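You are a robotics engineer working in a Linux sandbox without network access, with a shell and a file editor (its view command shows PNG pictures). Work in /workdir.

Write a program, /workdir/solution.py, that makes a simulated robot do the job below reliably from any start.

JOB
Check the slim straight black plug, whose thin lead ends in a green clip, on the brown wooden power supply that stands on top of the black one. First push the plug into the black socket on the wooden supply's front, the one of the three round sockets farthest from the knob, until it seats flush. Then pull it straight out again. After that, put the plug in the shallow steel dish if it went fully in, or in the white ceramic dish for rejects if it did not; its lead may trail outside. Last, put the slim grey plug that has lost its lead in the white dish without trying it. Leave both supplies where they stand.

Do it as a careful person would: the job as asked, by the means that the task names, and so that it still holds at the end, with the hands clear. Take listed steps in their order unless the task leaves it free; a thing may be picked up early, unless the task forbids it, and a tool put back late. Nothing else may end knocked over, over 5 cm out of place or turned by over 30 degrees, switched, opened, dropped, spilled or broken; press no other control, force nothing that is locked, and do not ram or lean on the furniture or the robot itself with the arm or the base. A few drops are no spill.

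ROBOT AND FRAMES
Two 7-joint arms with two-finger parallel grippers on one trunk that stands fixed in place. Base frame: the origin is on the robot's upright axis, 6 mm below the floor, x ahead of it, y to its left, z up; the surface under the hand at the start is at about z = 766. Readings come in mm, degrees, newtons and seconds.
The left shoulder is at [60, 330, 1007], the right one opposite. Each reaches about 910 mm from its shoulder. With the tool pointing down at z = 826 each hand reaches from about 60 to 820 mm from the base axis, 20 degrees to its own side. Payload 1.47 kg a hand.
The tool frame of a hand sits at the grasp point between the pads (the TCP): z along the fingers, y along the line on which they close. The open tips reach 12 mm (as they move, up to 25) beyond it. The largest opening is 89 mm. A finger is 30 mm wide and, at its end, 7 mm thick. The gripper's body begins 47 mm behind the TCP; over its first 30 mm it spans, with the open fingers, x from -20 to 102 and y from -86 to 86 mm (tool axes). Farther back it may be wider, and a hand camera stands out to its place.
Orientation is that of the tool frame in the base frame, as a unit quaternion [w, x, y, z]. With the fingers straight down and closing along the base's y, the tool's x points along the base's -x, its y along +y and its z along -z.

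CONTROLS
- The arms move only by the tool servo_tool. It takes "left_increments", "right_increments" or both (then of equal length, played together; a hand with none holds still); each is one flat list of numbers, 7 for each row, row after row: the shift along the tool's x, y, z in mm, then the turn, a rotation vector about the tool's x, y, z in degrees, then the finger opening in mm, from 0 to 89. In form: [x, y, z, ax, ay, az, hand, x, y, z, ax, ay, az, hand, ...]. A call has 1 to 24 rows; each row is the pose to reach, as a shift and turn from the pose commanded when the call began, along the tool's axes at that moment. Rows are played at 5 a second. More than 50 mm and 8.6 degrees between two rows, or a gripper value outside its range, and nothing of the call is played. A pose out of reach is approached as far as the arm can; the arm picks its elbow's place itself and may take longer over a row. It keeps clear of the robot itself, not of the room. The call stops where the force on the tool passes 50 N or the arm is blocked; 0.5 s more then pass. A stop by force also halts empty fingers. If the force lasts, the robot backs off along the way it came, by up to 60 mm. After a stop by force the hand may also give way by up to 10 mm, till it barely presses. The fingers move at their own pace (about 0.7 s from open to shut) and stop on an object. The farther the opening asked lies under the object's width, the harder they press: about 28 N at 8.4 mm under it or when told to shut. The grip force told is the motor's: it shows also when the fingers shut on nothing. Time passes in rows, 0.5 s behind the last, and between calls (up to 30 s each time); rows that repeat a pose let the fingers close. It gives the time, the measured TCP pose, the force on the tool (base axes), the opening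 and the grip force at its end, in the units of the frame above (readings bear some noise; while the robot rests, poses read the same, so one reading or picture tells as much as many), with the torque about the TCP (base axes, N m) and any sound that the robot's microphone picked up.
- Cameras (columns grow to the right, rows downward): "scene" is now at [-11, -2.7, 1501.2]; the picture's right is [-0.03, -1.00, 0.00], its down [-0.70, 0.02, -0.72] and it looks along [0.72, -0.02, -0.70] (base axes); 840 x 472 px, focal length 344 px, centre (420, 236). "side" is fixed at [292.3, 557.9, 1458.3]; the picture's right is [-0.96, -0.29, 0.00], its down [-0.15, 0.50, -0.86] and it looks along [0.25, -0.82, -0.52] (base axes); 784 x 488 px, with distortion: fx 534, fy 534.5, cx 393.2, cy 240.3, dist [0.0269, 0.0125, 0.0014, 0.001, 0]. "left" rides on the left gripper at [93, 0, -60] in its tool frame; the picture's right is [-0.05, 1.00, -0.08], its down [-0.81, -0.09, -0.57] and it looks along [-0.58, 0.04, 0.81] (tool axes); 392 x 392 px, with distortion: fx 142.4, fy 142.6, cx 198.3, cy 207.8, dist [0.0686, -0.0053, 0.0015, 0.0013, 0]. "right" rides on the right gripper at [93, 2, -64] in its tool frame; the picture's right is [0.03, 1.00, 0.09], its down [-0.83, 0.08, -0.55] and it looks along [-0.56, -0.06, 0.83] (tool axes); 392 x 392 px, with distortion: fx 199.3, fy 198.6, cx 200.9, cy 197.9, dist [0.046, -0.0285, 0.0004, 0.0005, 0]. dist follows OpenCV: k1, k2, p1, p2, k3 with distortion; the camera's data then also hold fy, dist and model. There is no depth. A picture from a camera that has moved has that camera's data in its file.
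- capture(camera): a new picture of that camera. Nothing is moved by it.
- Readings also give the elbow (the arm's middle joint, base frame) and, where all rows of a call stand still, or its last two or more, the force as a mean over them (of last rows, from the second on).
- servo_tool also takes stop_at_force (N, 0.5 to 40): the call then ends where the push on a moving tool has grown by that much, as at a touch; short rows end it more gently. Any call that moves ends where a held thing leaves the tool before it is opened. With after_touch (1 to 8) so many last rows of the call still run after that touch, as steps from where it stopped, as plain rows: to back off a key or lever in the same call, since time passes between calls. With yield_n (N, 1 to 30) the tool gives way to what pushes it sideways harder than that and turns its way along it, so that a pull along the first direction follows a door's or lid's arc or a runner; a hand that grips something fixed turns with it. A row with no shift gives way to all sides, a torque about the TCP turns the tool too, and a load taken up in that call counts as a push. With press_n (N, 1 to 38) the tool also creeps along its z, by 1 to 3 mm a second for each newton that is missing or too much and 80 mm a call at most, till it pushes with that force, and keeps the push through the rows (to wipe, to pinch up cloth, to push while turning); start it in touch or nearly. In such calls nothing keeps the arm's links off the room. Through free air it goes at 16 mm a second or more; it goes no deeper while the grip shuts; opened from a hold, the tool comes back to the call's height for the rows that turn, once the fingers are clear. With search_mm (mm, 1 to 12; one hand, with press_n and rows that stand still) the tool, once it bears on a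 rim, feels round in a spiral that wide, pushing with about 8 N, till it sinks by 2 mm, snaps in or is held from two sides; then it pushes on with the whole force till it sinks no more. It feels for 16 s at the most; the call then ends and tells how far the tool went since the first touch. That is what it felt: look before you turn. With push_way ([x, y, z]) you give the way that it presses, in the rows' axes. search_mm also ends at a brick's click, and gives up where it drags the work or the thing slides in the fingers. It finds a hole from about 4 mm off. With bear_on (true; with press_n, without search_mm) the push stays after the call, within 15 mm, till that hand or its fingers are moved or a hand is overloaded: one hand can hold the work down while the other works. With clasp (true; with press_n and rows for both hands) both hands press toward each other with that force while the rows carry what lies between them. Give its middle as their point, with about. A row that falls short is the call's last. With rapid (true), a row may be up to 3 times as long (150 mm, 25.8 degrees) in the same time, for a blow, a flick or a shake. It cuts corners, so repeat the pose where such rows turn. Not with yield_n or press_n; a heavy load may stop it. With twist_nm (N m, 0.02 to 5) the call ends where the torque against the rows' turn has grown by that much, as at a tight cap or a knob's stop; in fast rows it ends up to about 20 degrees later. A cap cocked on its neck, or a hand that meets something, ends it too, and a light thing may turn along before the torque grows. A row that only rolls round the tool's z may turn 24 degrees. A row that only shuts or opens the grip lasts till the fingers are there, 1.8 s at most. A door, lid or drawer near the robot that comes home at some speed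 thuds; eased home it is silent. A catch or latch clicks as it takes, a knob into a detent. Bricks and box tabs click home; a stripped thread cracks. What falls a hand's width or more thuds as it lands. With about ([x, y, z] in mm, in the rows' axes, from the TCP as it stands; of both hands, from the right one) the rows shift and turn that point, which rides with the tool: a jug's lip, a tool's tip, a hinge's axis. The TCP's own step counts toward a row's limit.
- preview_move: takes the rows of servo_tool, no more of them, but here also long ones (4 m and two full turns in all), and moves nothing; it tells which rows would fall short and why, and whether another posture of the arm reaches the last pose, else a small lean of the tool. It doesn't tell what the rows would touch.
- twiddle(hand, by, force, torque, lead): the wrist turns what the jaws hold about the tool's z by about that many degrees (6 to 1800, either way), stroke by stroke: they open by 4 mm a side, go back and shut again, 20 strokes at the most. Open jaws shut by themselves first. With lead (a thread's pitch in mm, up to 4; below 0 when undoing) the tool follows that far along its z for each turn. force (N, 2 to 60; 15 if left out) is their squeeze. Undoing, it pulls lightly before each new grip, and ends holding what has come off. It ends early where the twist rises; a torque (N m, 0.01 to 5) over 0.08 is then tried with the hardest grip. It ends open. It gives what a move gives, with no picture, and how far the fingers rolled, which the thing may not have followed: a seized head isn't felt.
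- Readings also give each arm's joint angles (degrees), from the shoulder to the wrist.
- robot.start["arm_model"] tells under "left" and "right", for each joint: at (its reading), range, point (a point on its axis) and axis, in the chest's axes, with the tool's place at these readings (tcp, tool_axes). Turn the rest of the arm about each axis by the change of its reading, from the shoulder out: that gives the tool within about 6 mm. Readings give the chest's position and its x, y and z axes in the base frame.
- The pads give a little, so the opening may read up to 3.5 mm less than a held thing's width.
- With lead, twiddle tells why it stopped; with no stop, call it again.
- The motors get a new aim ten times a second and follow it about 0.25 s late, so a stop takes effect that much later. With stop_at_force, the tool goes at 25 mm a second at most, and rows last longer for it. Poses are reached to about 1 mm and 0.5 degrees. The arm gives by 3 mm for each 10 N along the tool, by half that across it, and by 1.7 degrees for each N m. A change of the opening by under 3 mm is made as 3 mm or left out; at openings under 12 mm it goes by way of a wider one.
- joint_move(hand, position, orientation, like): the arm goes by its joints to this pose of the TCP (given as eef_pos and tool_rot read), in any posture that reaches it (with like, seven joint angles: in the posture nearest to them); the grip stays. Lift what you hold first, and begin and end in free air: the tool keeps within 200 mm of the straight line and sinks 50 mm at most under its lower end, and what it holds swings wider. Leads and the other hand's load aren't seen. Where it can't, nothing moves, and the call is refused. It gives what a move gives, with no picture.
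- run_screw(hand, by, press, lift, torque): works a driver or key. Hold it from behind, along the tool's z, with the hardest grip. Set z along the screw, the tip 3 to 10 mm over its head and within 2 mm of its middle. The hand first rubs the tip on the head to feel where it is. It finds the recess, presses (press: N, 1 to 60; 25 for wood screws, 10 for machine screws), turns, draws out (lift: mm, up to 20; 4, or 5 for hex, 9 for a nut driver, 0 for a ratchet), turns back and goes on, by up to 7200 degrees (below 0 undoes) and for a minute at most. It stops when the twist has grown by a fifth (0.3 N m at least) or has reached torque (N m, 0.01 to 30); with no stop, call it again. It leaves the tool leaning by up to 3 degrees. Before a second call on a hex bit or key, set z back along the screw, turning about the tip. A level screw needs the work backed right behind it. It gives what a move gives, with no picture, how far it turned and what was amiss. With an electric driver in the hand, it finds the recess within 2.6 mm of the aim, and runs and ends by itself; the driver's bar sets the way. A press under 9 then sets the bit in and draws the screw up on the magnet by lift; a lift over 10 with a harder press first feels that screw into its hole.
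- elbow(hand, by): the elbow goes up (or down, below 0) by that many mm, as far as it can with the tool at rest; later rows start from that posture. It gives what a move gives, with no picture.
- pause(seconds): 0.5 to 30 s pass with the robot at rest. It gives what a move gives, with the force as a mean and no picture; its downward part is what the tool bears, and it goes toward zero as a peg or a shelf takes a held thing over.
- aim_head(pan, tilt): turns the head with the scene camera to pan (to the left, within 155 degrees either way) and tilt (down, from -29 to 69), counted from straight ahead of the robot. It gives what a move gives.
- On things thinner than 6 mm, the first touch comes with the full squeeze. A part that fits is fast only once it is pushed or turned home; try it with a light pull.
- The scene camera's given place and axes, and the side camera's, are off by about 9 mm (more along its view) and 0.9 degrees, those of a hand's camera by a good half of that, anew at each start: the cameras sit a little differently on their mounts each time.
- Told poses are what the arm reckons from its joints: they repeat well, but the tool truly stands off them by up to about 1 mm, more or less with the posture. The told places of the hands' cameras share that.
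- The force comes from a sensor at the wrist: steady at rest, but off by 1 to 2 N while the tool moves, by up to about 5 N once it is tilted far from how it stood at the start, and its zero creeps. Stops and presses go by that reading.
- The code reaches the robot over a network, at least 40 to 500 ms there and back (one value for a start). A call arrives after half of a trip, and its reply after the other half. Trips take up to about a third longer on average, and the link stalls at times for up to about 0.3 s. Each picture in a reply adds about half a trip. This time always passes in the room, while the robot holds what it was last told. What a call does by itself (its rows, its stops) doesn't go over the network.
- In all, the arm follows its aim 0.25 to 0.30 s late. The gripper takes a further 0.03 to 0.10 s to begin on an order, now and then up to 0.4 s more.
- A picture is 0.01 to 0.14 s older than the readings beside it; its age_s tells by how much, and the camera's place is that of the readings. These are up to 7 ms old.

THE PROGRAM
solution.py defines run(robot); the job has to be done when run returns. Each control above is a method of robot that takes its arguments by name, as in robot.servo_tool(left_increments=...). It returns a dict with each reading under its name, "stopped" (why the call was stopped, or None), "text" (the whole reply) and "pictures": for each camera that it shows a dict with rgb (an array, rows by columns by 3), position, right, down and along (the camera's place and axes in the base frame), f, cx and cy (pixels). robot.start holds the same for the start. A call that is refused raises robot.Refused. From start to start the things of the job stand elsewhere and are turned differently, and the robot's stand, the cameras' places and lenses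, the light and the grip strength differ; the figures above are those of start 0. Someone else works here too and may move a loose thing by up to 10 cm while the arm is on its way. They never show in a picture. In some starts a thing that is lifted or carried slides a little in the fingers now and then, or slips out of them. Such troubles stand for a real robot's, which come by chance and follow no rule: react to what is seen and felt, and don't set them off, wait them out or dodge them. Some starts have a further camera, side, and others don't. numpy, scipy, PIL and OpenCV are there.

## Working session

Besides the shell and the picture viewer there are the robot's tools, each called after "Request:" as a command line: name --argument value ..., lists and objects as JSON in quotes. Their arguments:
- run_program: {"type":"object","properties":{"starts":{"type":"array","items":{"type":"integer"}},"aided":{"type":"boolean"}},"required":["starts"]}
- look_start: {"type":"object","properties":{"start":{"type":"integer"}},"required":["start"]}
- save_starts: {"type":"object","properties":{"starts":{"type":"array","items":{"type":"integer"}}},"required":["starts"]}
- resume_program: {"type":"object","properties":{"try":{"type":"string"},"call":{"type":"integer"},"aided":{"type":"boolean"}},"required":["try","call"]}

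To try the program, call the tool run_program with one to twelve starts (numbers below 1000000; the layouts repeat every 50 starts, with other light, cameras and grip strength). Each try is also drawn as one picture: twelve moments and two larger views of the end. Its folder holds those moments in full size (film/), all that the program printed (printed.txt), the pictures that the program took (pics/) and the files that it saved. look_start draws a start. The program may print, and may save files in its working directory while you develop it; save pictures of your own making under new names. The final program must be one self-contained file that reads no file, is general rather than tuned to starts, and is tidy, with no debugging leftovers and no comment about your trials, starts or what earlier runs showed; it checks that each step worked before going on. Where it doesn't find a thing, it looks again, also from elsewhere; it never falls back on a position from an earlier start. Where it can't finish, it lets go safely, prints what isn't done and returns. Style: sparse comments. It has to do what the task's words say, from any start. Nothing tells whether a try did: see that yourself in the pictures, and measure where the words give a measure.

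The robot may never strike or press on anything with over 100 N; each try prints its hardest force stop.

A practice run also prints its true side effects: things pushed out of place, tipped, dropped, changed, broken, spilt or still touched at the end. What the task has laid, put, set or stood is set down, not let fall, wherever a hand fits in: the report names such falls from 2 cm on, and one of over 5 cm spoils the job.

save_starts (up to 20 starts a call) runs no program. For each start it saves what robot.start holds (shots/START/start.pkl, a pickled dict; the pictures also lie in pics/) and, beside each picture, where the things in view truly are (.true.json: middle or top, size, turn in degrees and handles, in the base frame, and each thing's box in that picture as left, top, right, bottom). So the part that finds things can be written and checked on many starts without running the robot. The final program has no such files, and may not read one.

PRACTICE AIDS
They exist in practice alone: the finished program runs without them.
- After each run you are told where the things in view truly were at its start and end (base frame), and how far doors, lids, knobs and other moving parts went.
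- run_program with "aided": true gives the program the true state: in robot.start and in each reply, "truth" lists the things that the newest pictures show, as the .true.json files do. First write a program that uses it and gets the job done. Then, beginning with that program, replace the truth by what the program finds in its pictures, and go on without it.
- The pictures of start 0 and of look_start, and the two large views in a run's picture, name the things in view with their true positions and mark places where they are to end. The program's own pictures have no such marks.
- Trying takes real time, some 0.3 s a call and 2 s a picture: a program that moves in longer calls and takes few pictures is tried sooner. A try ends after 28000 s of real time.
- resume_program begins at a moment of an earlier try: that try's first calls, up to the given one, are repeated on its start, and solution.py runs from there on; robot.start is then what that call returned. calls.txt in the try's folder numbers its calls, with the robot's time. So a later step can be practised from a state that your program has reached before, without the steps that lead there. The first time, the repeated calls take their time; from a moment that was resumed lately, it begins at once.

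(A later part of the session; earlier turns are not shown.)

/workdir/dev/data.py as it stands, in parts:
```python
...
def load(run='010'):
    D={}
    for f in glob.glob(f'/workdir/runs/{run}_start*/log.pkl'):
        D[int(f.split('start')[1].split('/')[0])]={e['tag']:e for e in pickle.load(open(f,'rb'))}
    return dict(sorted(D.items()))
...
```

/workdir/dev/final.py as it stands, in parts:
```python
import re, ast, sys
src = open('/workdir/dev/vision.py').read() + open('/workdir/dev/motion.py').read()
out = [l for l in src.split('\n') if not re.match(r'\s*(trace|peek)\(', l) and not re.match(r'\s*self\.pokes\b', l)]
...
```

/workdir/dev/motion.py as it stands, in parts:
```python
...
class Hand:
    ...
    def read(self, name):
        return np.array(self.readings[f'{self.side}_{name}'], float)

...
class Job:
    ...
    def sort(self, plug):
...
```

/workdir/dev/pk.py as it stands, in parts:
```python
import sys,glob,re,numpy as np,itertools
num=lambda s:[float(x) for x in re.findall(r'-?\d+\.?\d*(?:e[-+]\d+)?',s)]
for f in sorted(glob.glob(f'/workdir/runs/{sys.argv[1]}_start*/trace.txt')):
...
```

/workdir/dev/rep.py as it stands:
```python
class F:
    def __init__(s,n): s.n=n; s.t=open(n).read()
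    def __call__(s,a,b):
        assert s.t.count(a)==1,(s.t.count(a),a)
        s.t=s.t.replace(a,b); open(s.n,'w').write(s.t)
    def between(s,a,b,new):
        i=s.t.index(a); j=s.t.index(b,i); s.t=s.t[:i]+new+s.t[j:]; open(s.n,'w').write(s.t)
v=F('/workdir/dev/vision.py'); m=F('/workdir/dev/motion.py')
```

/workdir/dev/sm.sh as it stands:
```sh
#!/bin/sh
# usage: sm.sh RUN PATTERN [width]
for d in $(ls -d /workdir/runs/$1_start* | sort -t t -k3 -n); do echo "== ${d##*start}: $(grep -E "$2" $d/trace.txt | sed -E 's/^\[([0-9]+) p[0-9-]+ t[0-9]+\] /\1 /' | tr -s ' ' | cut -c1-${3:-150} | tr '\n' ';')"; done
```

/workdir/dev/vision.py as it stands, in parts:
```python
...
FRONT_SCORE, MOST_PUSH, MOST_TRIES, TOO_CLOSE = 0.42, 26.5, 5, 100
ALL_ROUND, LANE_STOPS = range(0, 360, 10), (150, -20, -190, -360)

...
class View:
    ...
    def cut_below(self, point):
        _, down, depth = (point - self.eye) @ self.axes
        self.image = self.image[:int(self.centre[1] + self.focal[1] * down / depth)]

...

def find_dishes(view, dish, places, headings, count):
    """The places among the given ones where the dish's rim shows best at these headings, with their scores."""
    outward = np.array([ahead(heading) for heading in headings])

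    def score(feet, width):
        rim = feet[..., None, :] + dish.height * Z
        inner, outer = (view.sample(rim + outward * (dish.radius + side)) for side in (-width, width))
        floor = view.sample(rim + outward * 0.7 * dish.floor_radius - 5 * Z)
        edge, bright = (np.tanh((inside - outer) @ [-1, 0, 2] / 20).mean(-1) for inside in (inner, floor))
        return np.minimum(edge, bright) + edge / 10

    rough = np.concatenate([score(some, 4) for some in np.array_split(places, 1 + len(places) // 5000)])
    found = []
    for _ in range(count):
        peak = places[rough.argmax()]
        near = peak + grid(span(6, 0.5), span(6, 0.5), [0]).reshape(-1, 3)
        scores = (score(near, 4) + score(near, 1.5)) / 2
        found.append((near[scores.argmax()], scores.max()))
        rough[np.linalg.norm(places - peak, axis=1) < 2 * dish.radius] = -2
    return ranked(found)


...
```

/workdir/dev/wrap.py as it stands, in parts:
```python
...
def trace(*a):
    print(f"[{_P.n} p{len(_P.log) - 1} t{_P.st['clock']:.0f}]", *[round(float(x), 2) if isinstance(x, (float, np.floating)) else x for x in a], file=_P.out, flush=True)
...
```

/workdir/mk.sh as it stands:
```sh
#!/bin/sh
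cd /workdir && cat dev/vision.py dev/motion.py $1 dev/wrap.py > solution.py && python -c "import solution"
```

Request:
run_program --starts '[252,201,255,256,257,258,259,260,261,262,263,264]'

```text
start 252: the program ran to its end; ended at 336 s after 172 calls; force stops 0; side effects: none; picture: runs/040_start252/film.png
truly, at the start (base frame, mm): straight black plug middle [537.0, -47.0, 773.0], turned 3.0 degrees; wooden power supply middle [870.0, -74.0, 943.0], turned -87.0 degrees; steel parts dish middle [362.0, -39.0, 778.0], turned -66.0 degrees; straight grey plug middle [462.0, 45.0, 773.0], turned -73.0 degrees; white solvent dish middle [403.0, 129.0, 786.0], turned -11.0 degrees
truly, at the end (base frame, mm): straight black plug middle [360.0, -41.0, 778.0], turned 13.0 degrees; wooden power supply middle [870.0, -74.0, 943.0], turned -87.0 degrees; steel parts dish middle [362.0, -39.0, 778.0], turned -66.0 degrees; straight grey plug middle [404.0, 129.0, 777.0], turned 166.0 degrees; white solvent dish middle [403.0, 129.0, 786.0], turned -11.0 degrees; thin green-clip lead middle [475.0, -115.0, 774.0]; test pin lead middle [628.0, 189.0, 771.0]; yellow test pin middle [583.0, 284.0, 773.0], turned 152.0 degrees; flux tub middle [672.0, -66.0, 785.0], turned -115.0 degrees; usb test socket middle [594.0, 311.0, 773.0], turned 176.0 degrees; lead junction block middle [713.0, 132.0, 775.0], turned 115.0 degrees; black crocodile clip middle [632.0, 282.0, 773.0], turned -143.0 degrees; black supply lead middle [731.0, 48.0, 773.0]; green test clip middle [457.0, -262.0, 774.0], turned -139.0 degrees; red supply lead middle [735.0, 24.0, 774.0]; usb test lead middle [689.0, 261.0, 779.0]
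truly, parts that move: wooden supply switch turns from -12 (shut) to 12 (open) degrees: -12 at the start, -12 to -12 on the way, -12 at the end; wooden supply knob turns from -135 (shut) to 135 (open) degrees: -135 at the start, -135 to -135 on the way, -135 at the end; iron temperature wheel turns from -125 (shut) to 125 (open) degrees: 25 at the start, 25 to 25 on the way, 25 at the end; voltage knob turns from -135 (shut) to 135 (open) degrees: -135 at the start, -135 to -135 on the way, -135 at the end; dc supply switch turns from -12 (shut) to 12 (open) degrees: -12 at the start, -12 to -12 on the way, -12 at the end; nipper handle turns from 0 (shut) to 30 (open) degrees: 29.8 at the start, 29.8 to 29.8 on the way, 29.8 at the end
The black plug went fully in.
Setback: the grey plug is no longer seen where it was
Setback: the grey plug lay against the white dish
Done.

start 201: the program ran to its end; ended at 270 s after 151 calls; force stops 0; side effects: none; picture: runs/040_start201/film.png
truly, at the start (base frame, mm): straight black plug middle [497.0, -40.0, 759.0], turned 2.0 degrees; wooden power supply middle [829.0, -72.0, 928.0], turned -88.0 degrees; steel parts dish middle [413.0, -182.0, 764.0], turned 144.0 degrees; straight grey plug middle [446.0, 43.0, 759.0], turned -82.0 degrees; white solvent dish middle [289.0, 146.0, 772.0], turned -94.0 degrees
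truly, at the end (base frame, mm): straight black plug middle [412.0, -185.0, 764.0], turned 17.0 degrees; wooden power supply middle [829.0, -72.0, 928.0], turned -88.0 degrees; steel parts dish middle [413.0, -182.0, 764.0], turned 144.0 degrees; straight grey plug middle [286.0, 146.0, 763.0], turned 18.0 degrees; white solvent dish middle [289.0, 146.0, 772.0], turned -94.0 degrees; flux tub middle [570.0, -8.0, 771.0], turned -135.0 degrees; thin green-clip lead middle [466.0, -171.0, 764.0]; test pin lead middle [591.0, 194.0, 756.0]; yellow test pin middle [548.0, 290.0, 758.0], turned 151.0 degrees; usb test socket middle [559.0, 317.0, 758.0], turned 175.0 degrees; black crocodile clip middle [596.0, 288.0, 759.0], turned -144.0 degrees; green test clip middle [422.0, -260.0, 759.0], turned -133.0 degrees; lead junction block middle [675.0, 136.0, 760.0], turned 114.0 degrees; black supply lead middle [692.0, 52.0, 759.0]; usb test lead middle [653.0, 266.0, 765.0]; red supply lead middle [696.0, 28.0, 760.0]
truly, parts that move: wooden supply switch turns from -12 (shut) to 12 (open) degrees: -12 at the start, -12 to -12 on the way, -12 at the end; wooden supply knob turns from -135 (shut) to 135 (open) degrees: -135 at the start, -135 to -135 on the way, -135 at the end; iron temperature wheel turns from -125 (shut) to 125 (open) degrees: 25 at the start, 25 to 25 on the way, 25 at the end; voltage knob turns from -135 (shut) to 135 (open) degrees: -135 at the start, -135 to -135 on the way, -135 at the end; dc supply switch turns from -12 (shut) to 12 (open) degrees: -12 at the start, -12 to -12 on the way, -12 at the end; tweezer leaf turns from 0 (shut) to 3 (open) degrees: 3.2 at the start, 3.2 to 3.2 on the way, 3.2 at the end; nipper handle turns from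 0 (shut) to 30 (open) degrees: 29.8 at the start, 29.8 to 29.8 on the way, 29.8 at the end
The black plug went fully in.
Done.

start 255: the program ran to its end; ended at 273 s after 161 calls; force stops 0; side effects: none; picture: runs/040_start255/film.png
truly, at the start (base frame, mm): straight black plug middle [470.0, -16.0, 755.0], turned 0.0 degrees; wooden power supply middle [801.0, -64.0, 924.0], turned -91.0 degrees; steel parts dish middle [348.0, -89.0, 760.0], turned 79.0 degrees; straight grey plug middle [421.0, 66.0, 755.0], turned -106.0 degrees; white solvent dish middle [266.0, 44.0, 768.0], turned -16.0 degrees
truly, at the end (base frame, mm): straight black plug middle [349.0, -91.0, 760.0], turned 21.0 degrees; wooden power supply middle [801.0, -64.0, 924.0], turned -91.0 degrees; steel parts dish middle [348.0, -89.0, 760.0], turned 79.0 degrees; straight grey plug middle [264.0, 44.0, 759.0], turned 23.0 degrees; white solvent dish middle [266.0, 44.0, 768.0], turned -16.0 degrees; thin green-clip lead middle [430.0, -166.0, 768.0]; green test clip middle [378.0, -226.0, 755.0], turned -141.0 degrees; flux tub middle [593.0, -45.0, 767.0], turned -131.0 degrees; iron temperature wheel middle [623.0, -115.0, 769.0], turned to 25.0 degrees (shut -125.0, open 125.0); test pin lead middle [574.0, 214.0, 752.0]; wooden supply switch middle [709.0, -103.0, 939.0], turned to -12.0 degrees (shut -12.0, open 12.0); wooden supply knob middle [707.0, -105.0, 911.0], turned to -135.0 degrees (shut -135.0, open 135.0); red supply lead middle [672.0, 43.0, 756.0]; black supply lead middle [669.0, 67.0, 755.0]; soldering iron middle [683.0, -117.0, 763.0], turned 0.0 degrees
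truly, parts that move: wooden supply switch turns from -12 (shut) to 12 (open) degrees: -12 at the start, -12 to -12 on the way, -12 at the end; wooden supply knob turns from -135 (shut) to 135 (open) degrees: -135 at the start, -135 to -135 on the way, -135 at the end; iron temperature wheel turns from -125 (shut) to 125 (open) degrees: 25 at the start, 25 to 25 on the way, 25 at the end; voltage knob turns from -135 (shut) to 135 (open) degrees: -135 at the start, -135 to -135 on the way, -135 at the end; dc supply switch turns from -12 (shut) to 12 (open) degrees: -12 at the start, -12 to -12 on the way, -12 at the end; nipper handle turns from 0 (shut) to 30 (open) degrees: 29.8 at the start, 29.8 to 29.8 on the way, 29.8 at the end; tweezer leaf turns from 0 (shut) to 3 (open) degrees: 3.2 at the start, 3.2 to 3.2 on the way, 3.2 at the end
The black plug went fully in.
Done.

start 256: the program ran to its end; ended at 273 s after 158 calls; force stops 0; side effects: none; picture: runs/040_start256/film.png
truly, at the start (base frame, mm): straight black plug middle [518.0, -4.0, 769.0], turned 4.0 degrees; wooden power supply middle [855.0, -29.0, 939.0], turned -89.0 degrees; steel parts dish middle [351.0, -183.0, 775.0], turned -115.0 degrees; straight grey plug middle [460.0, 91.0, 769.0], turned -88.0 degrees; white solvent dish middle [353.0, 91.0, 782.0], turned 88.0 degrees; thin green-clip lead middle [462.0, -168.0, 766.0]; green test clip middle [367.0, -299.0, 770.0], turned -86.0 degrees
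truly, at the end (base frame, mm): straight black plug middle [348.0, -183.0, 774.0], turned 85.0 degrees; wooden power supply middle [855.0, -29.0, 939.0], turned -89.0 degrees; steel parts dish middle [352.0, -183.0, 775.0], turned -115.0 degrees; straight grey plug middle [350.0, 92.0, 773.0], turned 5.0 degrees; white solvent dish middle [353.0, 91.0, 782.0], turned 88.0 degrees; green test clip middle [448.0, -207.0, 770.0], turned -136.0 degrees; flux tub middle [625.0, 32.0, 781.0], turned -118.0 degrees; thin green-clip lead middle [456.0, -229.0, 778.0]; test pin lead middle [607.0, 233.0, 767.0]; iron temperature wheel middle [678.0, -91.0, 783.0], turned to 25.0 degrees (shut -125.0, open 125.0); wooden supply switch middle [764.0, -71.0, 954.0], turned to -12.0 degrees (shut -12.0, open 12.0); black supply lead middle [711.0, 92.0, 769.0]; red supply lead middle [716.0, 69.0, 770.0]; wooden supply knob middle [762.0, -73.0, 926.0], turned to -135.0 degrees (shut -135.0, open 135.0); yellow test pin middle [562.0, 328.0, 769.0], turned 153.0 degrees; lead junction block middle [693.0, 176.0, 771.0], turned 116.0 degrees
truly, parts that move: wooden supply switch turns from -12 (shut) to 12 (open) degrees: -12 at the start, -12 to -12 on the way, -12 at the end; wooden supply knob turns from -135 (shut) to 135 (open) degrees: -135 at the start, -135 to -135 on the way, -135 at the end; iron temperature wheel turns from -125 (shut) to 125 (open) degrees: 25 at the start, 25 to 25 on the way, 25 at the end; voltage knob turns from -135 (shut) to 135 (open) degrees: -135 at the start, -135 to -135 on the way, -135 at the end; dc supply switch turns from -12 (shut) to 12 (open) degrees: -12 at the start, -12 to -12 on the way, -12 at the end; tweezer leaf turns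 from 0 (shut) to 3 (open) degrees: 3.2 at the start, 3.2 to 3.2 on the way, 3.2 at the end; nipper handle turns from 0 (shut) to 30 (open) degrees: 29.8 at the start, 29.8 to 29.8 on the way, 29.8 at the end
The black plug went fully in.
Done.

start 257: the program ran to its end; ended at 266 s after 155 calls; force stops 0; side effects: none; picture: runs/040_start257/film.png
truly, at the start (base frame, mm): straight black plug middle [561.0, -79.0, 756.0], turned -4.0 degrees; wooden power supply middle [891.0, -149.0, 925.0], turned -97.0 degrees; steel parts dish middle [373.0, -99.0, 761.0], turned -167.0 degrees; straight grey plug middle [511.0, 1.0, 756.0], turned -100.0 degrees; white solvent dish middle [396.0, 9.0, 769.0], turned -106.0 degrees
truly, at the end (base frame, mm): straight black plug middle [373.0, -101.0, 761.0], turned 9.0 degrees; wooden power supply middle [891.0, -149.0, 925.0], turned -97.0 degrees; steel parts dish middle [373.0, -99.0, 761.0], turned -167.0 degrees; straight grey plug middle [403.0, 10.0, 760.0], turned 0.0 degrees; white solvent dish middle [396.0, 9.0, 769.0], turned -106.0 degrees; thin green-clip lead middle [484.0, -151.0, 757.0]; green test clip middle [460.0, -276.0, 757.0], turned -146.0 degrees; flux tub middle [692.0, -32.0, 768.0], turned -137.0 degrees; iron temperature wheel middle [707.0, -187.0, 770.0], turned to 25.0 degrees (shut -125.0, open 125.0); test pin lead middle [679.0, 143.0, 754.0]; wooden supply switch middle [796.0, -178.0, 941.0], turned to -12.0 degrees (shut -12.0, open 12.0); wooden supply knob middle [793.0, -180.0, 912.0], turned to -135.0 degrees (shut -135.0, open 135.0); red supply lead middle [766.0, -33.0, 757.0]; black supply lead middle [764.0, -10.0, 756.0]; soldering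 iron middle [767.0, -193.0, 764.0], turned -4.0 degrees; lead junction block middle [757.0, 76.0, 758.0], turned 108.0 degrees
truly, parts that move: wooden supply switch turns from -12 (shut) to 12 (open) degrees: -12 at the start, -12 to -12 on the way, -12 at the end; wooden supply knob turns from -135 (shut) to 135 (open) degrees: -135 at the start, -135 to -135 on the way, -135 at the end; iron temperature wheel turns from -125 (shut) to 125 (open) degrees: 25 at the start, 25 to 25 on the way, 25 at the end; voltage knob turns from -135 (shut) to 135 (open) degrees: -135 at the start, -135 to -135 on the way, -135 at the end; dc supply switch turns from -12 (shut) to 12 (open) degrees: -12 at the start, -12 to -12 on the way, -12 at the end; nipper handle turns from 0 (shut) to 30 (open) degrees: 29.8 at the start, 29.8 to 29.8 on the way, 29.8 at the end
The black plug went fully in.
Done.

start 258: the program ran to its end; ended at 290 s after 158 calls; force stops 0; side effects: none; picture: runs/040_start258/film.png
truly, at the start (base frame, mm): straight black plug middle [528.0, -53.0, 772.0], turned 6.0 degrees; wooden power supply middle [865.0, -65.0, 941.0], turned -87.0 degrees; steel parts dish middle [342.0, -263.0, 777.0], turned -165.0 degrees; straight grey plug middle [455.0, 14.0, 771.0], turned -73.0 degrees; white solvent dish middle [318.0, 7.0, 785.0], turned 22.0 degrees
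truly, at the end (base frame, mm): straight black plug middle [342.0, -266.0, 776.0], turned 29.0 degrees; wooden power supply middle [865.0, -65.0, 941.0], turned -87.0 degrees; steel parts dish middle [342.0, -263.0, 777.0], turned -165.0 degrees; straight grey plug middle [321.0, 9.0, 775.0], turned 13.0 degrees; white solvent dish middle [318.0, 7.0, 785.0], turned 22.0 degrees; green test clip middle [461.0, -263.0, 772.0], turned -120.0 degrees; thin green-clip lead middle [454.0, -292.0, 779.0]; flux tub middle [642.0, 25.0, 784.0], turned -109.0 degrees; iron temperature wheel middle [691.0, -134.0, 786.0], turned to 25.0 degrees (shut -125.0, open 125.0); test pin lead middle [607.0, 187.0, 769.0]; wooden supply switch middle [777.0, -110.0, 956.0], turned to -12.0 degrees (shut -12.0, open 12.0)
truly, parts that move: wooden supply switch turns from -12 (shut) to 12 (open) degrees: -12 at the start, -12 to -12 on the way, -12 at the end; wooden supply knob turns from -135 (shut) to 135 (open) degrees: -135 at the start, -135 to -135 on the way, -135 at the end; voltage knob turns from -135 (shut) to 135 (open) degrees: -135 at the start, -135 to -135 on the way, -135 at the end; iron temperature wheel turns from -125 (shut) to 125 (open) degrees: 25 at the start, 25 to 25 on the way, 25 at the end; dc supply switch turns from -12 (shut) to 12 (open) degrees: -12 at the start, -12 to -12 on the way, -12 at the end; nipper handle turns from 0 (shut) to 30 (open) degrees: 29.8 at the start, 29.8 to 29.8 on the way, 29.8 at the end; tweezer leaf turns from 0 (shut) to 3 (open) degrees: 3.2 at the start, 3.2 to 3.2 on the way, 3.2 at the end
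The black plug went fully in.
Done.

start 259: the program ran to its end; ended at 265 s after 165 calls; force stops 0; side effects: none; picture: runs/040_start259/film.png
truly, at the start (base frame, mm): straight black plug middle [474.0, -41.0, 766.0], turned -2.0 degrees; wooden power supply middle [806.0, -99.0, 935.0], turned -95.0 degrees; steel parts dish middle [327.0, -139.0, 771.0], turned -128.0 degrees; straight grey plug middle [426.0, 52.0, 765.0], turned -105.0 degrees; white solvent dish middle [328.0, 60.0, 778.0], turned -66.0 degrees
truly, at the end (base frame, mm): straight black plug middle [324.0, -143.0, 770.0], turned -161.0 degrees; wooden power supply middle [806.0, -99.0, 935.0], turned -95.0 degrees; steel parts dish middle [327.0, -139.0, 771.0], turned -128.0 degrees; straight grey plug middle [329.0, 62.0, 769.0], turned 11.0 degrees; white solvent dish middle [328.0, 60.0, 778.0], turned -66.0 degrees; flux tub middle [544.0, -14.0, 777.0], turned -63.0 degrees; thin green-clip lead middle [411.0, -210.0, 769.0]; green test clip middle [379.0, -241.0, 766.0], turned -141.0 degrees; iron temperature wheel middle [624.0, -144.0, 780.0], turned to 25.0 degrees (shut -125.0, open 125.0); test pin lead middle [585.0, 186.0, 763.0]; wooden supply switch middle [712.0, -132.0, 950.0], turned to -12.0 degrees (shut -12.0, open 12.0); wooden supply knob middle [710.0, -134.0, 922.0], turned to -135.0 degrees (shut -135.0, open 135.0); black supply lead middle [675.0, 36.0, 765.0]; red supply lead middle [677.0, 12.0, 766.0]; lead junction block middle [665.0, 121.0, 767.0], turned 110.0 degrees; yellow test pin middle [549.0, 285.0, 765.0], turned 147.0 degrees
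truly, parts that move: wooden supply switch turns from -12 (shut) to 12 (open) degrees: -12 at the start, -12 to -12 on the way, -12 at the end; wooden supply knob turns from -135 (shut) to 135 (open) degrees: -135 at the start, -135 to -135 on the way, -135 at the end; iron temperature wheel turns from -125 (shut) to 125 (open) degrees: 25 at the start, 25 to 25 on the way, 25 at the end; voltage knob turns from -135 (shut) to 135 (open) degrees: -135 at the start, -135 to -135 on the way, -135 at the end; dc supply switch turns from -12 (shut) to 12 (open) degrees: -12 at the start, -12 to -12 on the way, -12 at the end; tweezer leaf turns from 0 (shut) to 3 (open) degrees: 3.2 at the start, 3.2 to 3.2 on the way, 3.2 at the end; nipper handle turns from 0 (shut) to 30 (open) degrees: 29.8 at the start, 29.8 to 29.8 on the way, 29.8 at the end
The black plug went fully in.
Done.

start 260: the program ran to its end; ended at 306 s after 163 calls; force stops 0; side effects: none; picture: runs/040_start260/film.png
truly, at the start (base frame, mm): straight black plug middle [508.0, -49.0, 760.0], turned -3.0 degrees; wooden power supply middle [836.0, -114.0, 930.0], turned -94.0 degrees; steel parts dish middle [396.0, -234.0, 765.0], turned 164.0 degrees; straight grey plug middle [438.0, 38.0, 760.0], turned -91.0 degrees; white solvent dish middle [298.0, 135.0, 773.0], turned -98.0 degrees; thin green-clip lead middle [395.0, -179.0, 757.0]
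truly, at the end (base frame, mm): straight black plug middle [395.0, -235.0, 766.0], turned 7.0 degrees; wooden power supply middle [836.0, -114.0, 930.0], turned -94.0 degrees; steel parts dish middle [396.0, -233.0, 765.0], turned 164.0 degrees; straight grey plug middle [294.0, 135.0, 764.0], turned 17.0 degrees; white solvent dish middle [298.0, 135.0, 773.0], turned -98.0 degrees; green test clip middle [372.0, -192.0, 761.0], turned -151.0 degrees; test pin lead middle [624.0, 175.0, 758.0]; flux tub middle [611.0, -91.0, 772.0], turned -130.0 degrees; yellow test pin middle [591.0, 274.0, 760.0], turned 146.0 degrees; thin green-clip lead middle [441.0, -251.0, 762.0]; usb test socket middle [605.0, 300.0, 760.0], turned 170.0 degrees; black crocodile clip middle [639.0, 267.0, 760.0], turned -149.0 degrees; lead junction block middle [703.0, 108.0, 762.0], turned 109.0 degrees
truly, parts that move: wooden supply switch turns from -12 (shut) to 12 (open) degrees: -12 at the start, -12 to -12 on the way, -12 at the end; wooden supply knob turns from -135 (shut) to 135 (open) degrees: -135 at the start, -135 to -135 on the way, -135 at the end; voltage knob turns from -135 (shut) to 135 (open) degrees: -135 at the start, -135 to -135 on the way, -135 at the end; iron temperature wheel turns from -125 (shut) to 125 (open) degrees: 25 at the start, 25 to 25 on the way, 25 at the end; dc supply switch turns from -12 (shut) to 12 (open) degrees: -12 at the start, -12 to -12 on the way, -12 at the end; nipper handle turns from 0 (shut) to 30 (open) degrees: 29.8 at the start, 29.8 to 29.8 on the way, 29.8 at the end; tweezer leaf turns from 0 (shut) to 3 (open) degrees: 3.2 at the start, 3.2 to 3.2 on the way, 3.2 at the end
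The black plug went fully in.
Setback: the white dish is no longer seen where it was
Done.

start 261: the program ran to its end; ended at 295 s after 149 calls; force stops 0; side effects: none; picture: runs/040_start261/film.png
truly, at the start (base frame, mm): straight black plug middle [473.0, 13.0, 764.0], turned 5.0 degrees; wooden power supply middle [809.0, -4.0, 933.0], turned -88.0 degrees; steel parts dish middle [405.0, -173.0, 769.0], turned -34.0 degrees; straight grey plug middle [405.0, 107.0, 763.0], turned -89.0 degrees; white solvent dish middle [285.0, 188.0, 777.0], turned 113.0 degrees; wooden supply switch middle [720.0, -47.0, 948.0], turned to -12.0 degrees (shut -12.0, open 12.0); thin green-clip lead middle [379.0, -131.0, 761.0]; wooden supply knob middle [718.0, -50.0, 920.0], turned to -135.0 degrees (shut -135.0, open 135.0); flux tub middle [537.0, -22.0, 776.0], turned -99.0 degrees
truly, at the end (base frame, mm): straight black plug middle [404.0, -176.0, 769.0], turned 7.0 degrees; wooden power supply middle [809.0, -4.0, 933.0], turned -88.0 degrees; steel parts dish middle [405.0, -173.0, 769.0], turned -34.0 degrees; straight grey plug middle [284.0, 189.0, 767.0], turned 19.0 degrees; white solvent dish middle [285.0, 188.0, 777.0], turned 113.0 degrees; flux tub middle [537.0, -22.0, 776.0], turned -99.0 degrees; test pin lead middle [555.0, 252.0, 761.0]; green test clip middle [365.0, -147.0, 764.0], turned -139.0 degrees; yellow test pin middle [507.0, 346.0, 763.0], turned 154.0 degrees; usb test socket middle [517.0, 373.0, 763.0], turned 178.0 degrees; black crocodile clip middle [556.0, 345.0, 763.0], turned -141.0 degrees; thin green-clip lead middle [439.0, -187.0, 764.0]; lead junction block middle [642.0, 198.0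, 765.0], turned 117.0 degrees; black supply lead middle [662.0, 114.0, 763.0]; red supply lead middle [668.0, 91.0, 764.0]; usb test lead middle [614.0, 326.0, 770.0]
truly, parts that move: wooden supply switch turns from -12 (shut) to 12 (open) degrees: -12 at the start, -12 to -12 on the way, -12 at the end; wooden supply knob turns from -135 (shut) to 135 (open) degrees: -135 at the start, -135 to -135 on the way, -135 at the end; iron temperature wheel turns from -125 (shut) to 125 (open) degrees: 25 at the start, 25 to 25 on the way, 25 at the end; voltage knob turns from -135 (shut) to 135 (open) degrees: -135 at the start, -135 to -135 on the way, -135 at the end; dc supply switch turns from -12 (shut) to 12 (open) degrees: -12 at the start, -12 to -12 on the way, -12 at the end; nipper handle turns from 0 (shut) to 30 (open) degrees: 29.8 at the start, 29.8 to 29.8 on the way, 29.8 at the end; tweezer leaf turns from 0 (shut) to 3 (open) degrees: 3.2 at the start, 3.2 to 3.2 on the way, 3.2 at the end
The black plug went fully in.
Done.

start 262: the program ran to its end; ended at 333 s after 153 calls; force stops 0; side effects: none; picture: runs/040_start262/film.png
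truly, at the start (base frame, mm): straight black plug middle [566.0, -36.0, 758.0], turned 1.0 degrees; wooden power supply middle [901.0, -76.0, 928.0], turned -92.0 degrees; steel parts dish middle [369.0, 126.0, 764.0], turned 60.0 degrees; straight grey plug middle [495.0, 39.0, 758.0], turned -73.0 degrees; white solvent dish middle [593.0, 56.0, 771.0], turned 171.0 degrees
truly, at the end (base frame, mm): straight black plug middle [369.0, 122.0, 764.0], turned 4.0 degrees; wooden power supply middle [901.0, -76.0, 928.0], turned -92.0 degrees; steel parts dish middle [369.0, 126.0, 764.0], turned 60.0 degrees; straight grey plug middle [594.0, 59.0, 762.0], turned 0.0 degrees; white solvent dish middle [593.0, 56.0, 771.0], turned 171.0 degrees; wooden supply switch middle [809.0, -113.0, 943.0], turned to -12.0 degrees (shut -12.0, open 12.0); flux tub middle [718.0, 24.0, 770.0], turned -101.0 degrees; wooden supply knob middle [806.0, -116.0, 915.0], turned to -135.0 degrees (shut -135.0, open 135.0); thin green-clip lead middle [463.0, -50.0, 759.0]; iron temperature wheel middle [721.0, -131.0, 772.0], turned to 25.0 degrees (shut -125.0, open 125.0); red supply lead middle [766.0, 28.0, 759.0]; black supply lead middle [762.0, 51.0, 758.0]; voltage knob middle [806.0, -101.0, 805.0], turned to -135.0 degrees (shut -135.0, open 135.0); angled black plug middle [804.0, -38.0, 767.0], turned -89.0 degrees; angled red plug middle [804.0, -68.0, 767.0], turned -89.0 degrees; soldering iron middle [782.0, -131.0, 766.0], turned 2.0 degrees
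truly, parts that move: wooden supply switch turns from -12 (shut) to 12 (open) degrees: -12 at the start, -12 to -12 on the way, -12 at the end; wooden supply knob turns from -135 (shut) to 135 (open) degrees: -135 at the start, -135 to -135 on the way, -135 at the end; voltage knob turns from -135 (shut) to 135 (open) degrees: -135 at the start, -135 to -135 on the way, -135 at the end; iron temperature wheel turns from -125 (shut) to 125 (open) degrees: 25 at the start, 25 to 25 on the way, 25 at the end; dc supply switch turns from -12 (shut) to 12 (open) degrees: -12 at the start, -12 to -12 on the way, -12 at the end; tweezer leaf turns from 0 (shut) to 3 (open) degrees: 3.2 at the start, 3.2 to 3.2 on the way, 3.2 at the end; nipper handle turns from 0 (shut) to 30 (open) degrees: 29.8 at the start, 29.8 to 29.8 on the way, 29.8 at the end
The black plug went fully in.
Done.

start 263: the program ran to its end; ended at 262 s after 158 calls; force stops 0; side effects: none; picture: runs/040_start263/film.png
truly, at the start (base frame, mm): straight black plug middle [498.0, -69.0, 773.0], turned 0.0 degrees; wooden power supply middle [831.0, -116.0, 942.0], turned -93.0 degrees; steel parts dish middle [342.0, -37.0, 778.0], turned -116.0 degrees; straight grey plug middle [433.0, 28.0, 772.0], turned -81.0 degrees; white solvent dish middle [448.0, 116.0, 786.0], turned 169.0 degrees
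truly, at the end (base frame, mm): straight black plug middle [343.0, -39.0, 778.0], turned 16.0 degrees; wooden power supply middle [831.0, -116.0, 942.0], turned -93.0 degrees; steel parts dish middle [342.0, -37.0, 778.0], turned -116.0 degrees; straight grey plug middle [452.0, 117.0, 777.0], turned -1.0 degrees; white solvent dish middle [448.0, 116.0, 786.0], turned 169.0 degrees; thin green-clip lead middle [452.0, -127.0, 773.0]; test pin lead middle [602.0, 161.0, 770.0]; flux tub middle [638.0, -51.0, 785.0], turned -95.0 degrees; yellow test pin middle [563.0, 259.0, 772.0], turned 149.0 degrees; lead junction block middle [684.0, 99.0, 774.0], turned 112.0 degrees; black supply lead middle [696.0, 14.0, 772.0]; red supply lead middle [699.0, -9.0, 773.0]; black crocodile clip middle [611.0, 254.0, 773.0], turned -146.0 degrees; usb test socket middle [576.0, 285.0, 772.0], turned 173.0 degrees; usb test lead middle [667.0, 230.0, 779.0]; wooden supply switch middle [738.0, -152.0, 957.0], turned to -12.0 degrees (shut -12.0, open 12.0)
truly, parts that move: wooden supply switch turns from -12 (shut) to 12 (open) degrees: -12 at the start, -12 to -12 on the way, -12 at the end; wooden supply knob turns from -135 (shut) to 135 (open) degrees: -135 at the start, -135 to -135 on the way, -135 at the end; voltage knob turns from -135 (shut) to 135 (open) degrees: -135 at the start, -135 to -135 on the way, -135 at the end; iron temperature wheel turns from -125 (shut) to 125 (open) degrees: 25 at the start, 25 to 25 on the way, 25 at the end; dc supply switch turns from -12 (shut) to 12 (open) degrees: -12 at the start, -12 to -12 on the way, -12 at the end; nipper handle turns from 0 (shut) to 30 (open) degrees: 29.8 at the start, 29.8 to 29.8 on the way, 29.8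 at the end; tweezer leaf turns from 0 (shut) to 3 (open) degrees: 3.2 at the start, 3.2 to 3.2 on the way, 3.2 at the end
The black plug went fully in.
Done.

start 264: the program ran to its end; ended at 259 s after 148 calls; force stops 0; side effects: none; picture: runs/040_start264/film.png
truly, at the start (base frame, mm): straight black plug middle [474.0, -17.0, 771.0], turned 0.0 degrees; wooden power supply middle [808.0, -64.0, 940.0], turned -93.0 degrees; steel parts dish middle [285.0, -63.0, 776.0], turned 37.0 degrees; straight grey plug middle [404.0, 76.0, 770.0], turned -88.0 degrees; white solvent dish middle [365.0, 147.0, 783.0], turned -96.0 degrees; wooden supply switch middle [714.0, -100.0, 955.0], turned to -12.0 degrees (shut -12.0, open 12.0); thin green-clip lead middle [392.0, -163.0, 767.0]; wooden supply knob middle [712.0, -102.0, 927.0], turned to -135.0 degrees (shut -135.0, open 135.0)
truly, at the end (base frame, mm): straight black plug middle [283.0, -66.0, 775.0], turned 29.0 degrees; wooden power supply middle [808.0, -64.0, 940.0], turned -93.0 degrees; steel parts dish middle [285.0, -63.0, 776.0], turned 37.0 degrees; straight grey plug middle [365.0, 149.0, 774.0], turned 3.0 degrees; white solvent dish middle [365.0, 147.0, 783.0], turned -96.0 degrees; thin green-clip lead middle [408.0, -100.0, 771.0]; flux tub middle [544.0, -39.0, 783.0], turned -51.0 degrees; test pin lead middle [577.0, 213.0, 768.0]; yellow test pin middle [537.0, 311.0, 770.0], turned 149.0 degrees; lead junction block middle [659.0, 151.0, 772.0], turned 112.0 degrees; black supply lead middle [672.0, 66.0, 770.0]; green test clip middle [385.0, -220.0, 771.0], turned -143.0 degrees; red supply lead middle [675.0, 43.0, 771.0]; usb test socket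 middle [550.0, 337.0, 770.0], turned 173.0 degrees; black crocodile clip middle [586.0, 306.0, 770.0], turned -146.0 degrees; iron temperature wheel middle [627.0, -115.0, 785.0], turned to 25.0 degrees (shut -125.0, open 125.0)
truly, parts that move: wooden supply switch turns from -12 (shut) to 12 (open) degrees: -12 at the start, -12 to -12 on the way, -12 at the end; wooden supply knob turns from -135 (shut) to 135 (open) degrees: -135 at the start, -135 to -135 on the way, -135 at the end; iron temperature wheel turns from -125 (shut) to 125 (open) degrees: 25 at the start, 25 to 25 on the way, 25 at the end; voltage knob turns from -135 (shut) to 135 (open) degrees: -135 at the start, -135 to -135 on the way, -135 at the end; dc supply switch turns from -12 (shut) to 12 (open) degrees: -12 at the start, -12 to -12 on the way, -12 at the end; nipper handle turns from 0 (shut) to 30 (open) degrees: 29.8 at the start, 29.8 to 29.8 on the way, 29.8 at the end
The black plug went fully in.
Done.
```

```bash
cd /workdir && dev/sm.sh 040 "pinch|SETBACK|Error|change|not at|spot w|spot s" 70
```

```text
== 201: 29 spot steel dish [ 413.68 -179. 754.69] 1.08;31 spot white dish [289.18 150.5 754.69] 0.6;
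== 252: 29 spot steel dish [361.87 -38. 769.8 ] 1.1;31 spot white dish [401.87 129.5 769.8 ] 1.1;115 SETBACK the grey plug is no longer seen where it was;127 pinch [ 6.9 15.56 -0.5 ] 32.3 [0.8 0.1 0.5];129 SETBACK the grey plug lay against the white dish;
== 255: 29 spot steel dish [347.96 -90. 750.1 ] 1.09;31 spot white dish [266.46 42.5 750.1 ] 0.99;
== 256: 29 spot steel dish [ 351.47 -182.5 763.73] 1.08;31 spot white dish [352.47 91.5 763.73] 1.1;
== 257: 29 spot steel dish [375.87 -97.5 752.55] 1.06;31 spot white dish [398.87 9.5 752.55] 1.08;
== 258: 29 spot steel dish [ 341.16 -265. 766.19] 1.02;31 spot white dish [317.66 5.5 766.19] 1.08;
== 259: 29 spot steel dish [ 328.36 -140.5 760.01] 1.1;31 spot white dish [329.36 58.5 760.01] 1.1;
== 260: 29 spot steel dish [ 394.51 -235. 755.47] 1.1;31 spot white dish [296.51 135.5 755.47] 1.03;133 SETBACK the white dish is no longer seen where it was;
== 261: 29 spot steel dish [ 406.13 -174. 759.19] 1.09;31 spot white dish [285.13 189. 759.19] 1.02;
== 262: 29 spot steel dish [371.16 126. 752.54] 0.97;31 spot white dish [595.16 54.5 752.54] 1.0;
== 263: 29 spot steel dish [344.33 -36. 768.64] 1.08;31 spot white dish [447.83 119. 768.64] 1.1;
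== 264: 29 spot steel dish [286.8 -61.5 766.54] 1.09;31 spot white dish [365.3 149. 766.54] 1.1;
```

```bash
cd /workdir && grep -E "white" runs/040_start260/trace.txt runs/040_start201/trace.txt | cut -c1-150; cat > dev/show2.py <<'E'
import sys,pickle,numpy as np,cv2
ims=[]
for a in sys.argv[1:]:
    r,i=a.split(':'); L=pickle.load(open(f'/workdir/runs/{r}/log.pkl','rb'))
    im=cv2.resize(L[int(i)]['pic']['rgb'],None,fx=1.6,fy=1.6,interpolation=cv2.INTER_CUBIC)
    im=np.uint8(255*(im/255)**0.7); cv2.putText(im,a,(5,25),0,0.7,(255,255,0),2); ims.append(im)
while len(ims)%2: ims.append(ims[0]*0)
cv2.imwrite('/workdir/dev/o.png',np.vstack([np.hstack(ims[i:i+2]) for i in range(0,len(ims),2)])[...,::-1])
E
P=$(grep "close white" runs/040_start260/trace.txt | head -1 | sed -E 's/.* p([0-9]+) .*/\1/'); python dev/show2.py 040_start201:5 040_start260:$P
```

```text
runs/040_start260/trace.txt:[31 p12 t52] spot white dish [296.51 135.5  755.47] 1.03
runs/040_start260/trace.txt:[33 p13 t56] locate white dish [297.51 134.   755.47] 1.09
runs/040_start260/trace.txt:[130 p26 t261] locate white dish [298.1  135.63 755.47] 1.09
runs/040_start260/trace.txt:[133 p27 t264] close white dish [0.5 1.  0. ] 0.46
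runs/040_start260/trace.txt:[133 p27 t264] SETBACK the white dish is no longer seen where it was
runs/040_start260/trace.txt:[137 p28 t271] locate white dish [297.6  134.63 755.47] 1.09
runs/040_start260/trace.txt:[140 p29 t274] close white dish [0.  1.5 0. ] 0.46
runs/040_start260/trace.txt:[148 p30 t287] locate white dish [297.6  134.63 755.47] 1.08
runs/040_start260/trace.txt:[150 p31 t289] in dish grey plug white dish 1.64
runs/040_start260/trace.txt:[160 p34 t302] locate white dish [297.6  135.13 755.47] 1.08
runs/040_start260/trace.txt:[162 p35 t303] in dish grey plug white dish 1.65
runs/040_start201/trace.txt:[31 p12 t50] spot white dish [289.18 150.5  754.69] 0.6
runs/040_start201/trace.txt:[33 p13 t54] locate white dish [288.68 148.   754.69] 1.02
runs/040_start201/trace.txt:[125 p26 t237] locate white dish [288.68 148.   754.69] 1.03
runs/040_start201/trace.txt:[128 p27 t240] close white dish [-1.  0.  0.] 1.1
runs/040_start201/trace.txt:[136 p28 t253] locate white dish [288.68 147.5  754.69] 0.98
runs/040_start201/trace.txt:[138 p29 t254] in dish grey plug white dish 1.59
runs/040_start201/trace.txt:[148 p32 t266] locate white dish [288.68 147.5  754.69] 1.01
runs/040_start201/trace.txt:[150 p33 t268] in dish grey plug white dish 1.55
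```

View /workdir/dev/o.png

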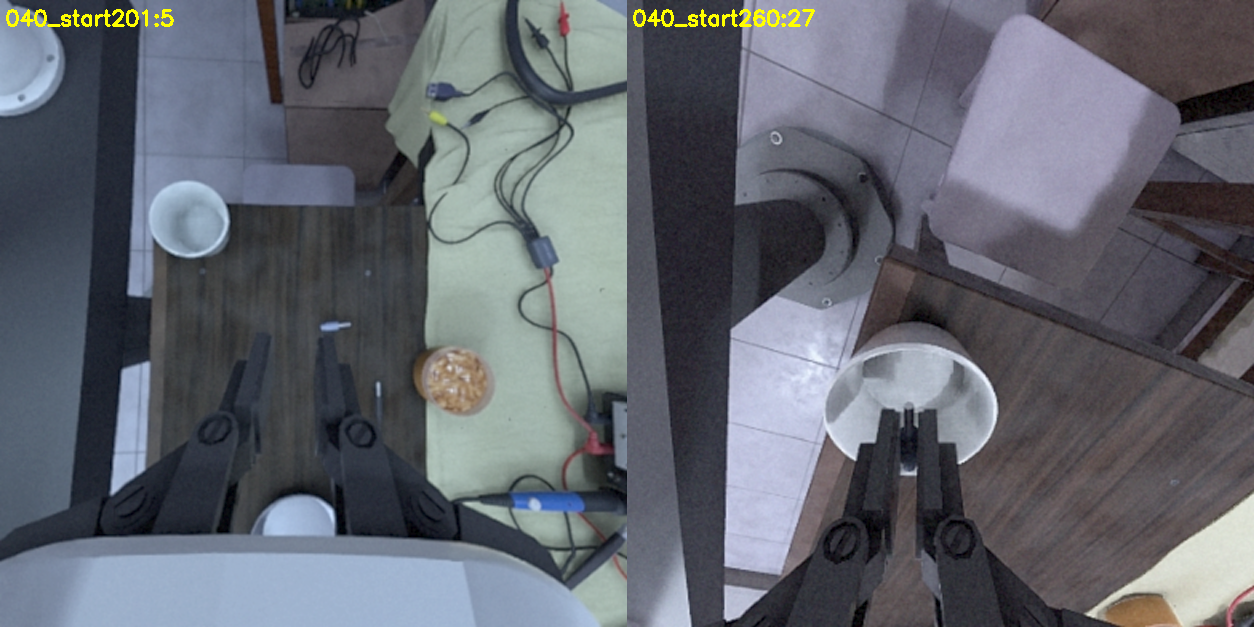

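```bash
cd /workdir && cat > dev/g12.py <<'E'
import sys,glob,re,pickle,numpy as np
from multiprocessing import Pool
src=open('/workdir/dev/vision.py').read()
num=lambda s:[float(x) for x in re.findall(r'-?\d+\.?\d*',s)]
W=['[-1, 0, 2]','[-1, 1, 1]','[-1.5, 1, 1.5]','[-2, 2, 1]']
def one(d):
    import cv2; cv2.setNumThreads(1)
    T=open(d+'/trace.txt').read().split('\n'); L=pickle.load(open(d+'/log.pkl','rb'))
    g=lambda k:[l for l in T if k in l]
    mount=np.array(num(g('] mount')[-1].split('mount')[1])[:3]); out=[]
    P={n:np.array(num(g(f'locate {n} dish [')[0].split('dish')[1])[:3]) for n in ('steel','white')}
    sw=[l for l in L if 'sweep' in l['tag']][:4]
    for w in W:
        ns={}; exec(src.replace('[-1, 0, 2]',w),ns); row=[]
        V=lambda l: ns['View'](l['pic'],l['R'][1]@mount)
        for n,D in (('steel',ns['STEEL']),('white',ns['WHITE'])):
            f=[]
            def fd(v,c,r,h,k):
                pl=np.r_[c[:2],P[n][2]]+ns['grid'](ns['span'](r,3),ns['span'](r,3),[0]).reshape(-1,3)
                if n=='white': pl=pl[np.linalg.norm(pl-P['steel'],axis=1)>49.5]
                return ns['find_dishes'](v,D,pl,h,k)
            for l in sw:
                v=V(l); p,R=l['R']; v.cut_below(p+R@ns['CORNERS'][0]*1.15)
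                f+=fd(v,p+[0,130,0],220,ns['ALL_ROUND'],3)
            t=max([s for p,s in f if np.linalg.norm(p-P[n])<15]+[0]); b=max(s for p,s in f if np.linalg.norm(p-P[n])>=40)
            l=L[int(num(g(f'locate {n} dish [')[0])[1])]; a=fd(V(l),P[n],6,ns['ALL_ROUND'],1)[0][1]
            c=1
            if g(f'close {n}'):
                l=L[int(num(g(f'close {n}')[0])[1])]; c=fd(V(l),P[n],6,np.clip(90+(380-P[n][0])/5,90,120)+ns['span'](100,10),1)[0][1]
            row+=[t,t-b,a,c]
        out.append(row)
    return out
D=sorted(glob.glob('/workdir/runs/03[47]_*')+glob.glob('/workdir/runs/040_*')+glob.glob('/workdir/runs/031_*'))
with Pool(4) as p: R=np.array(p.map(one,D))
np.set_printoptions(precision=2,suppress=True,linewidth=200)
print(len(D),'steel: true margin locate close | white')
for i,w in enumerate(W): print(w); print(np.sort(R[:,i],0)[[0,1,3,len(D)//2]])
E
nproc; timeout 570 python dev/g12.py
```

```text
2
40 steel: true margin locate close | white
[-1, 0, 2]
[[ 0.97  0.32  1.07  0.93  0.   -0.57  0.39  0.43]
 [ 0.97  0.33  1.09  0.93  0.5  -0.06  0.9   0.46]
 [ 1.06  0.34  1.09  0.99  0.83  0.12  0.97  0.81]
 [ 1.1   0.48  1.1   1.1   1.1   0.44  1.1   1.1 ]]
[-1, 1, 1]
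[[ 0.96  0.28  1.07  0.91  0.   -0.58  0.39  0.44]
 [ 0.98  0.3   1.07  0.94  0.55 -0.02  1.01  0.5 ]
 [ 1.03  0.32  1.08  0.99  0.8   0.18  1.04  0.65]
 [ 1.09  0.47  1.1   1.1   1.1   0.45  1.1   1.1 ]]
[-1.5, 1, 1.5]
[[ 0.97  0.3   1.08  0.92  0.   -0.59  0.39  0.43]
 [ 0.99  0.32  1.08  0.94  0.56 -0.03  1.01  0.49]
 [ 1.05  0.35  1.09  0.99  0.91  0.17  1.03  0.71]
 [ 1.09  0.47  1.1   1.1   1.1   0.45  1.1   1.1 ]]
[-2, 2, 1]
[[ 0.97  0.26  1.07  0.9   0.   -0.66  0.4   0.46]
 [ 1.01  0.3   1.08  0.94  0.62  0.01  1.05  0.52]
 [ 1.04  0.32  1.08  0.98  0.87  0.21  1.07  0.7 ]
 [ 1.09  0.47  1.1   1.1   1.1   0.44  1.1   1.1 ]]
```

```bash
cd /workdir && sed -i "s/^W=.*/W=['[-2, 2, 1]']/" dev/g12.py && echo "print([(D[i][-12:],R[i,0,4:]) for i in np.argsort(R[:,0,4])[:3]]); print([(D[i][-12:],R[i,0,4:]) for i in np.argsort(R[:,0,7])[:4]])" >> dev/g12.py && timeout 570 python dev/g12.py
```

```text
40 steel: true margin locate close | white
[-2, 2, 1]
[[ 0.97  0.26  1.07  0.9   0.   -0.66  0.4   0.46]
 [ 1.01  0.3   1.08  0.94  0.62  0.01  1.05  0.52]
 [ 1.04  0.32  1.08  0.98  0.87  0.21  1.07  0.7 ]
 [ 1.09  0.47  1.1   1.1   1.1   0.44  1.1   1.1 ]]
[('034_start201', array([ 0.  , -0.66,  0.4 ,  1.  ])), ('037_start201', array([0.62, 0.01, 1.07, 1.1 ])), ('040_start201', array([0.7 , 0.09, 1.07, 1.1 ]))]
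[('034_start210', array([1.01, 0.21, 1.08, 0.46])), ('040_start260', array([1.07, 0.5 , 1.1 , 0.52])), ('037_start250', array([0.87, 0.27, 1.09, 0.6 ])), ('031_start160', array([1.08, 0.44, 1.1 , 0.7 ]))]
```

```bash
cd /workdir/dev && python - <<'E'
from rep import *
v("@ [-1, 0, 2] / 20","@ [-2, 2, 1] / 20")
E
cat x4.py; cd ..; ./mk.sh dev/x4.py
```

```text
# fault injection: let the plug go at a chosen moment, by start layout
_move = Hand.move
_state = dict(done=False, n=0)
def _faulty(self, place=None, axes=None, *a, **k):
    names = [f.name for f in traceback.extract_stack()]
    if self.load and not _state['done']:
        kind = _state.setdefault('kind', int(np.sum(self.robot.start['pictures']['right']['rgb'])) % 6)
        hit = (kind == 0 and 'aim_pin' in names or kind == 1 and 'plug_and_unplug' in names or kind == 2 and 'enter_socket' in names
               or kind == 3 and 'sort' in names and self.load.plug is BLACK or kind == 4 and 'locate' in names and self.load.plug is GREY
               or kind == 5 and 'set_down' in names and self.load.plug is GREY)
        if hit:
            _state['done'] = True
            trace('INJECT', kind)
            load, self.load = self.load, None
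            if kind == 1: _move(self, place, axes)
            _move(self, opening=14, still=1); _move(self, opening=0, still=2)
            self.load = load; peek('dropped')
            return _move(self)
    return _move(self, place, axes, *a, **k)
Hand.move = _faulty
```

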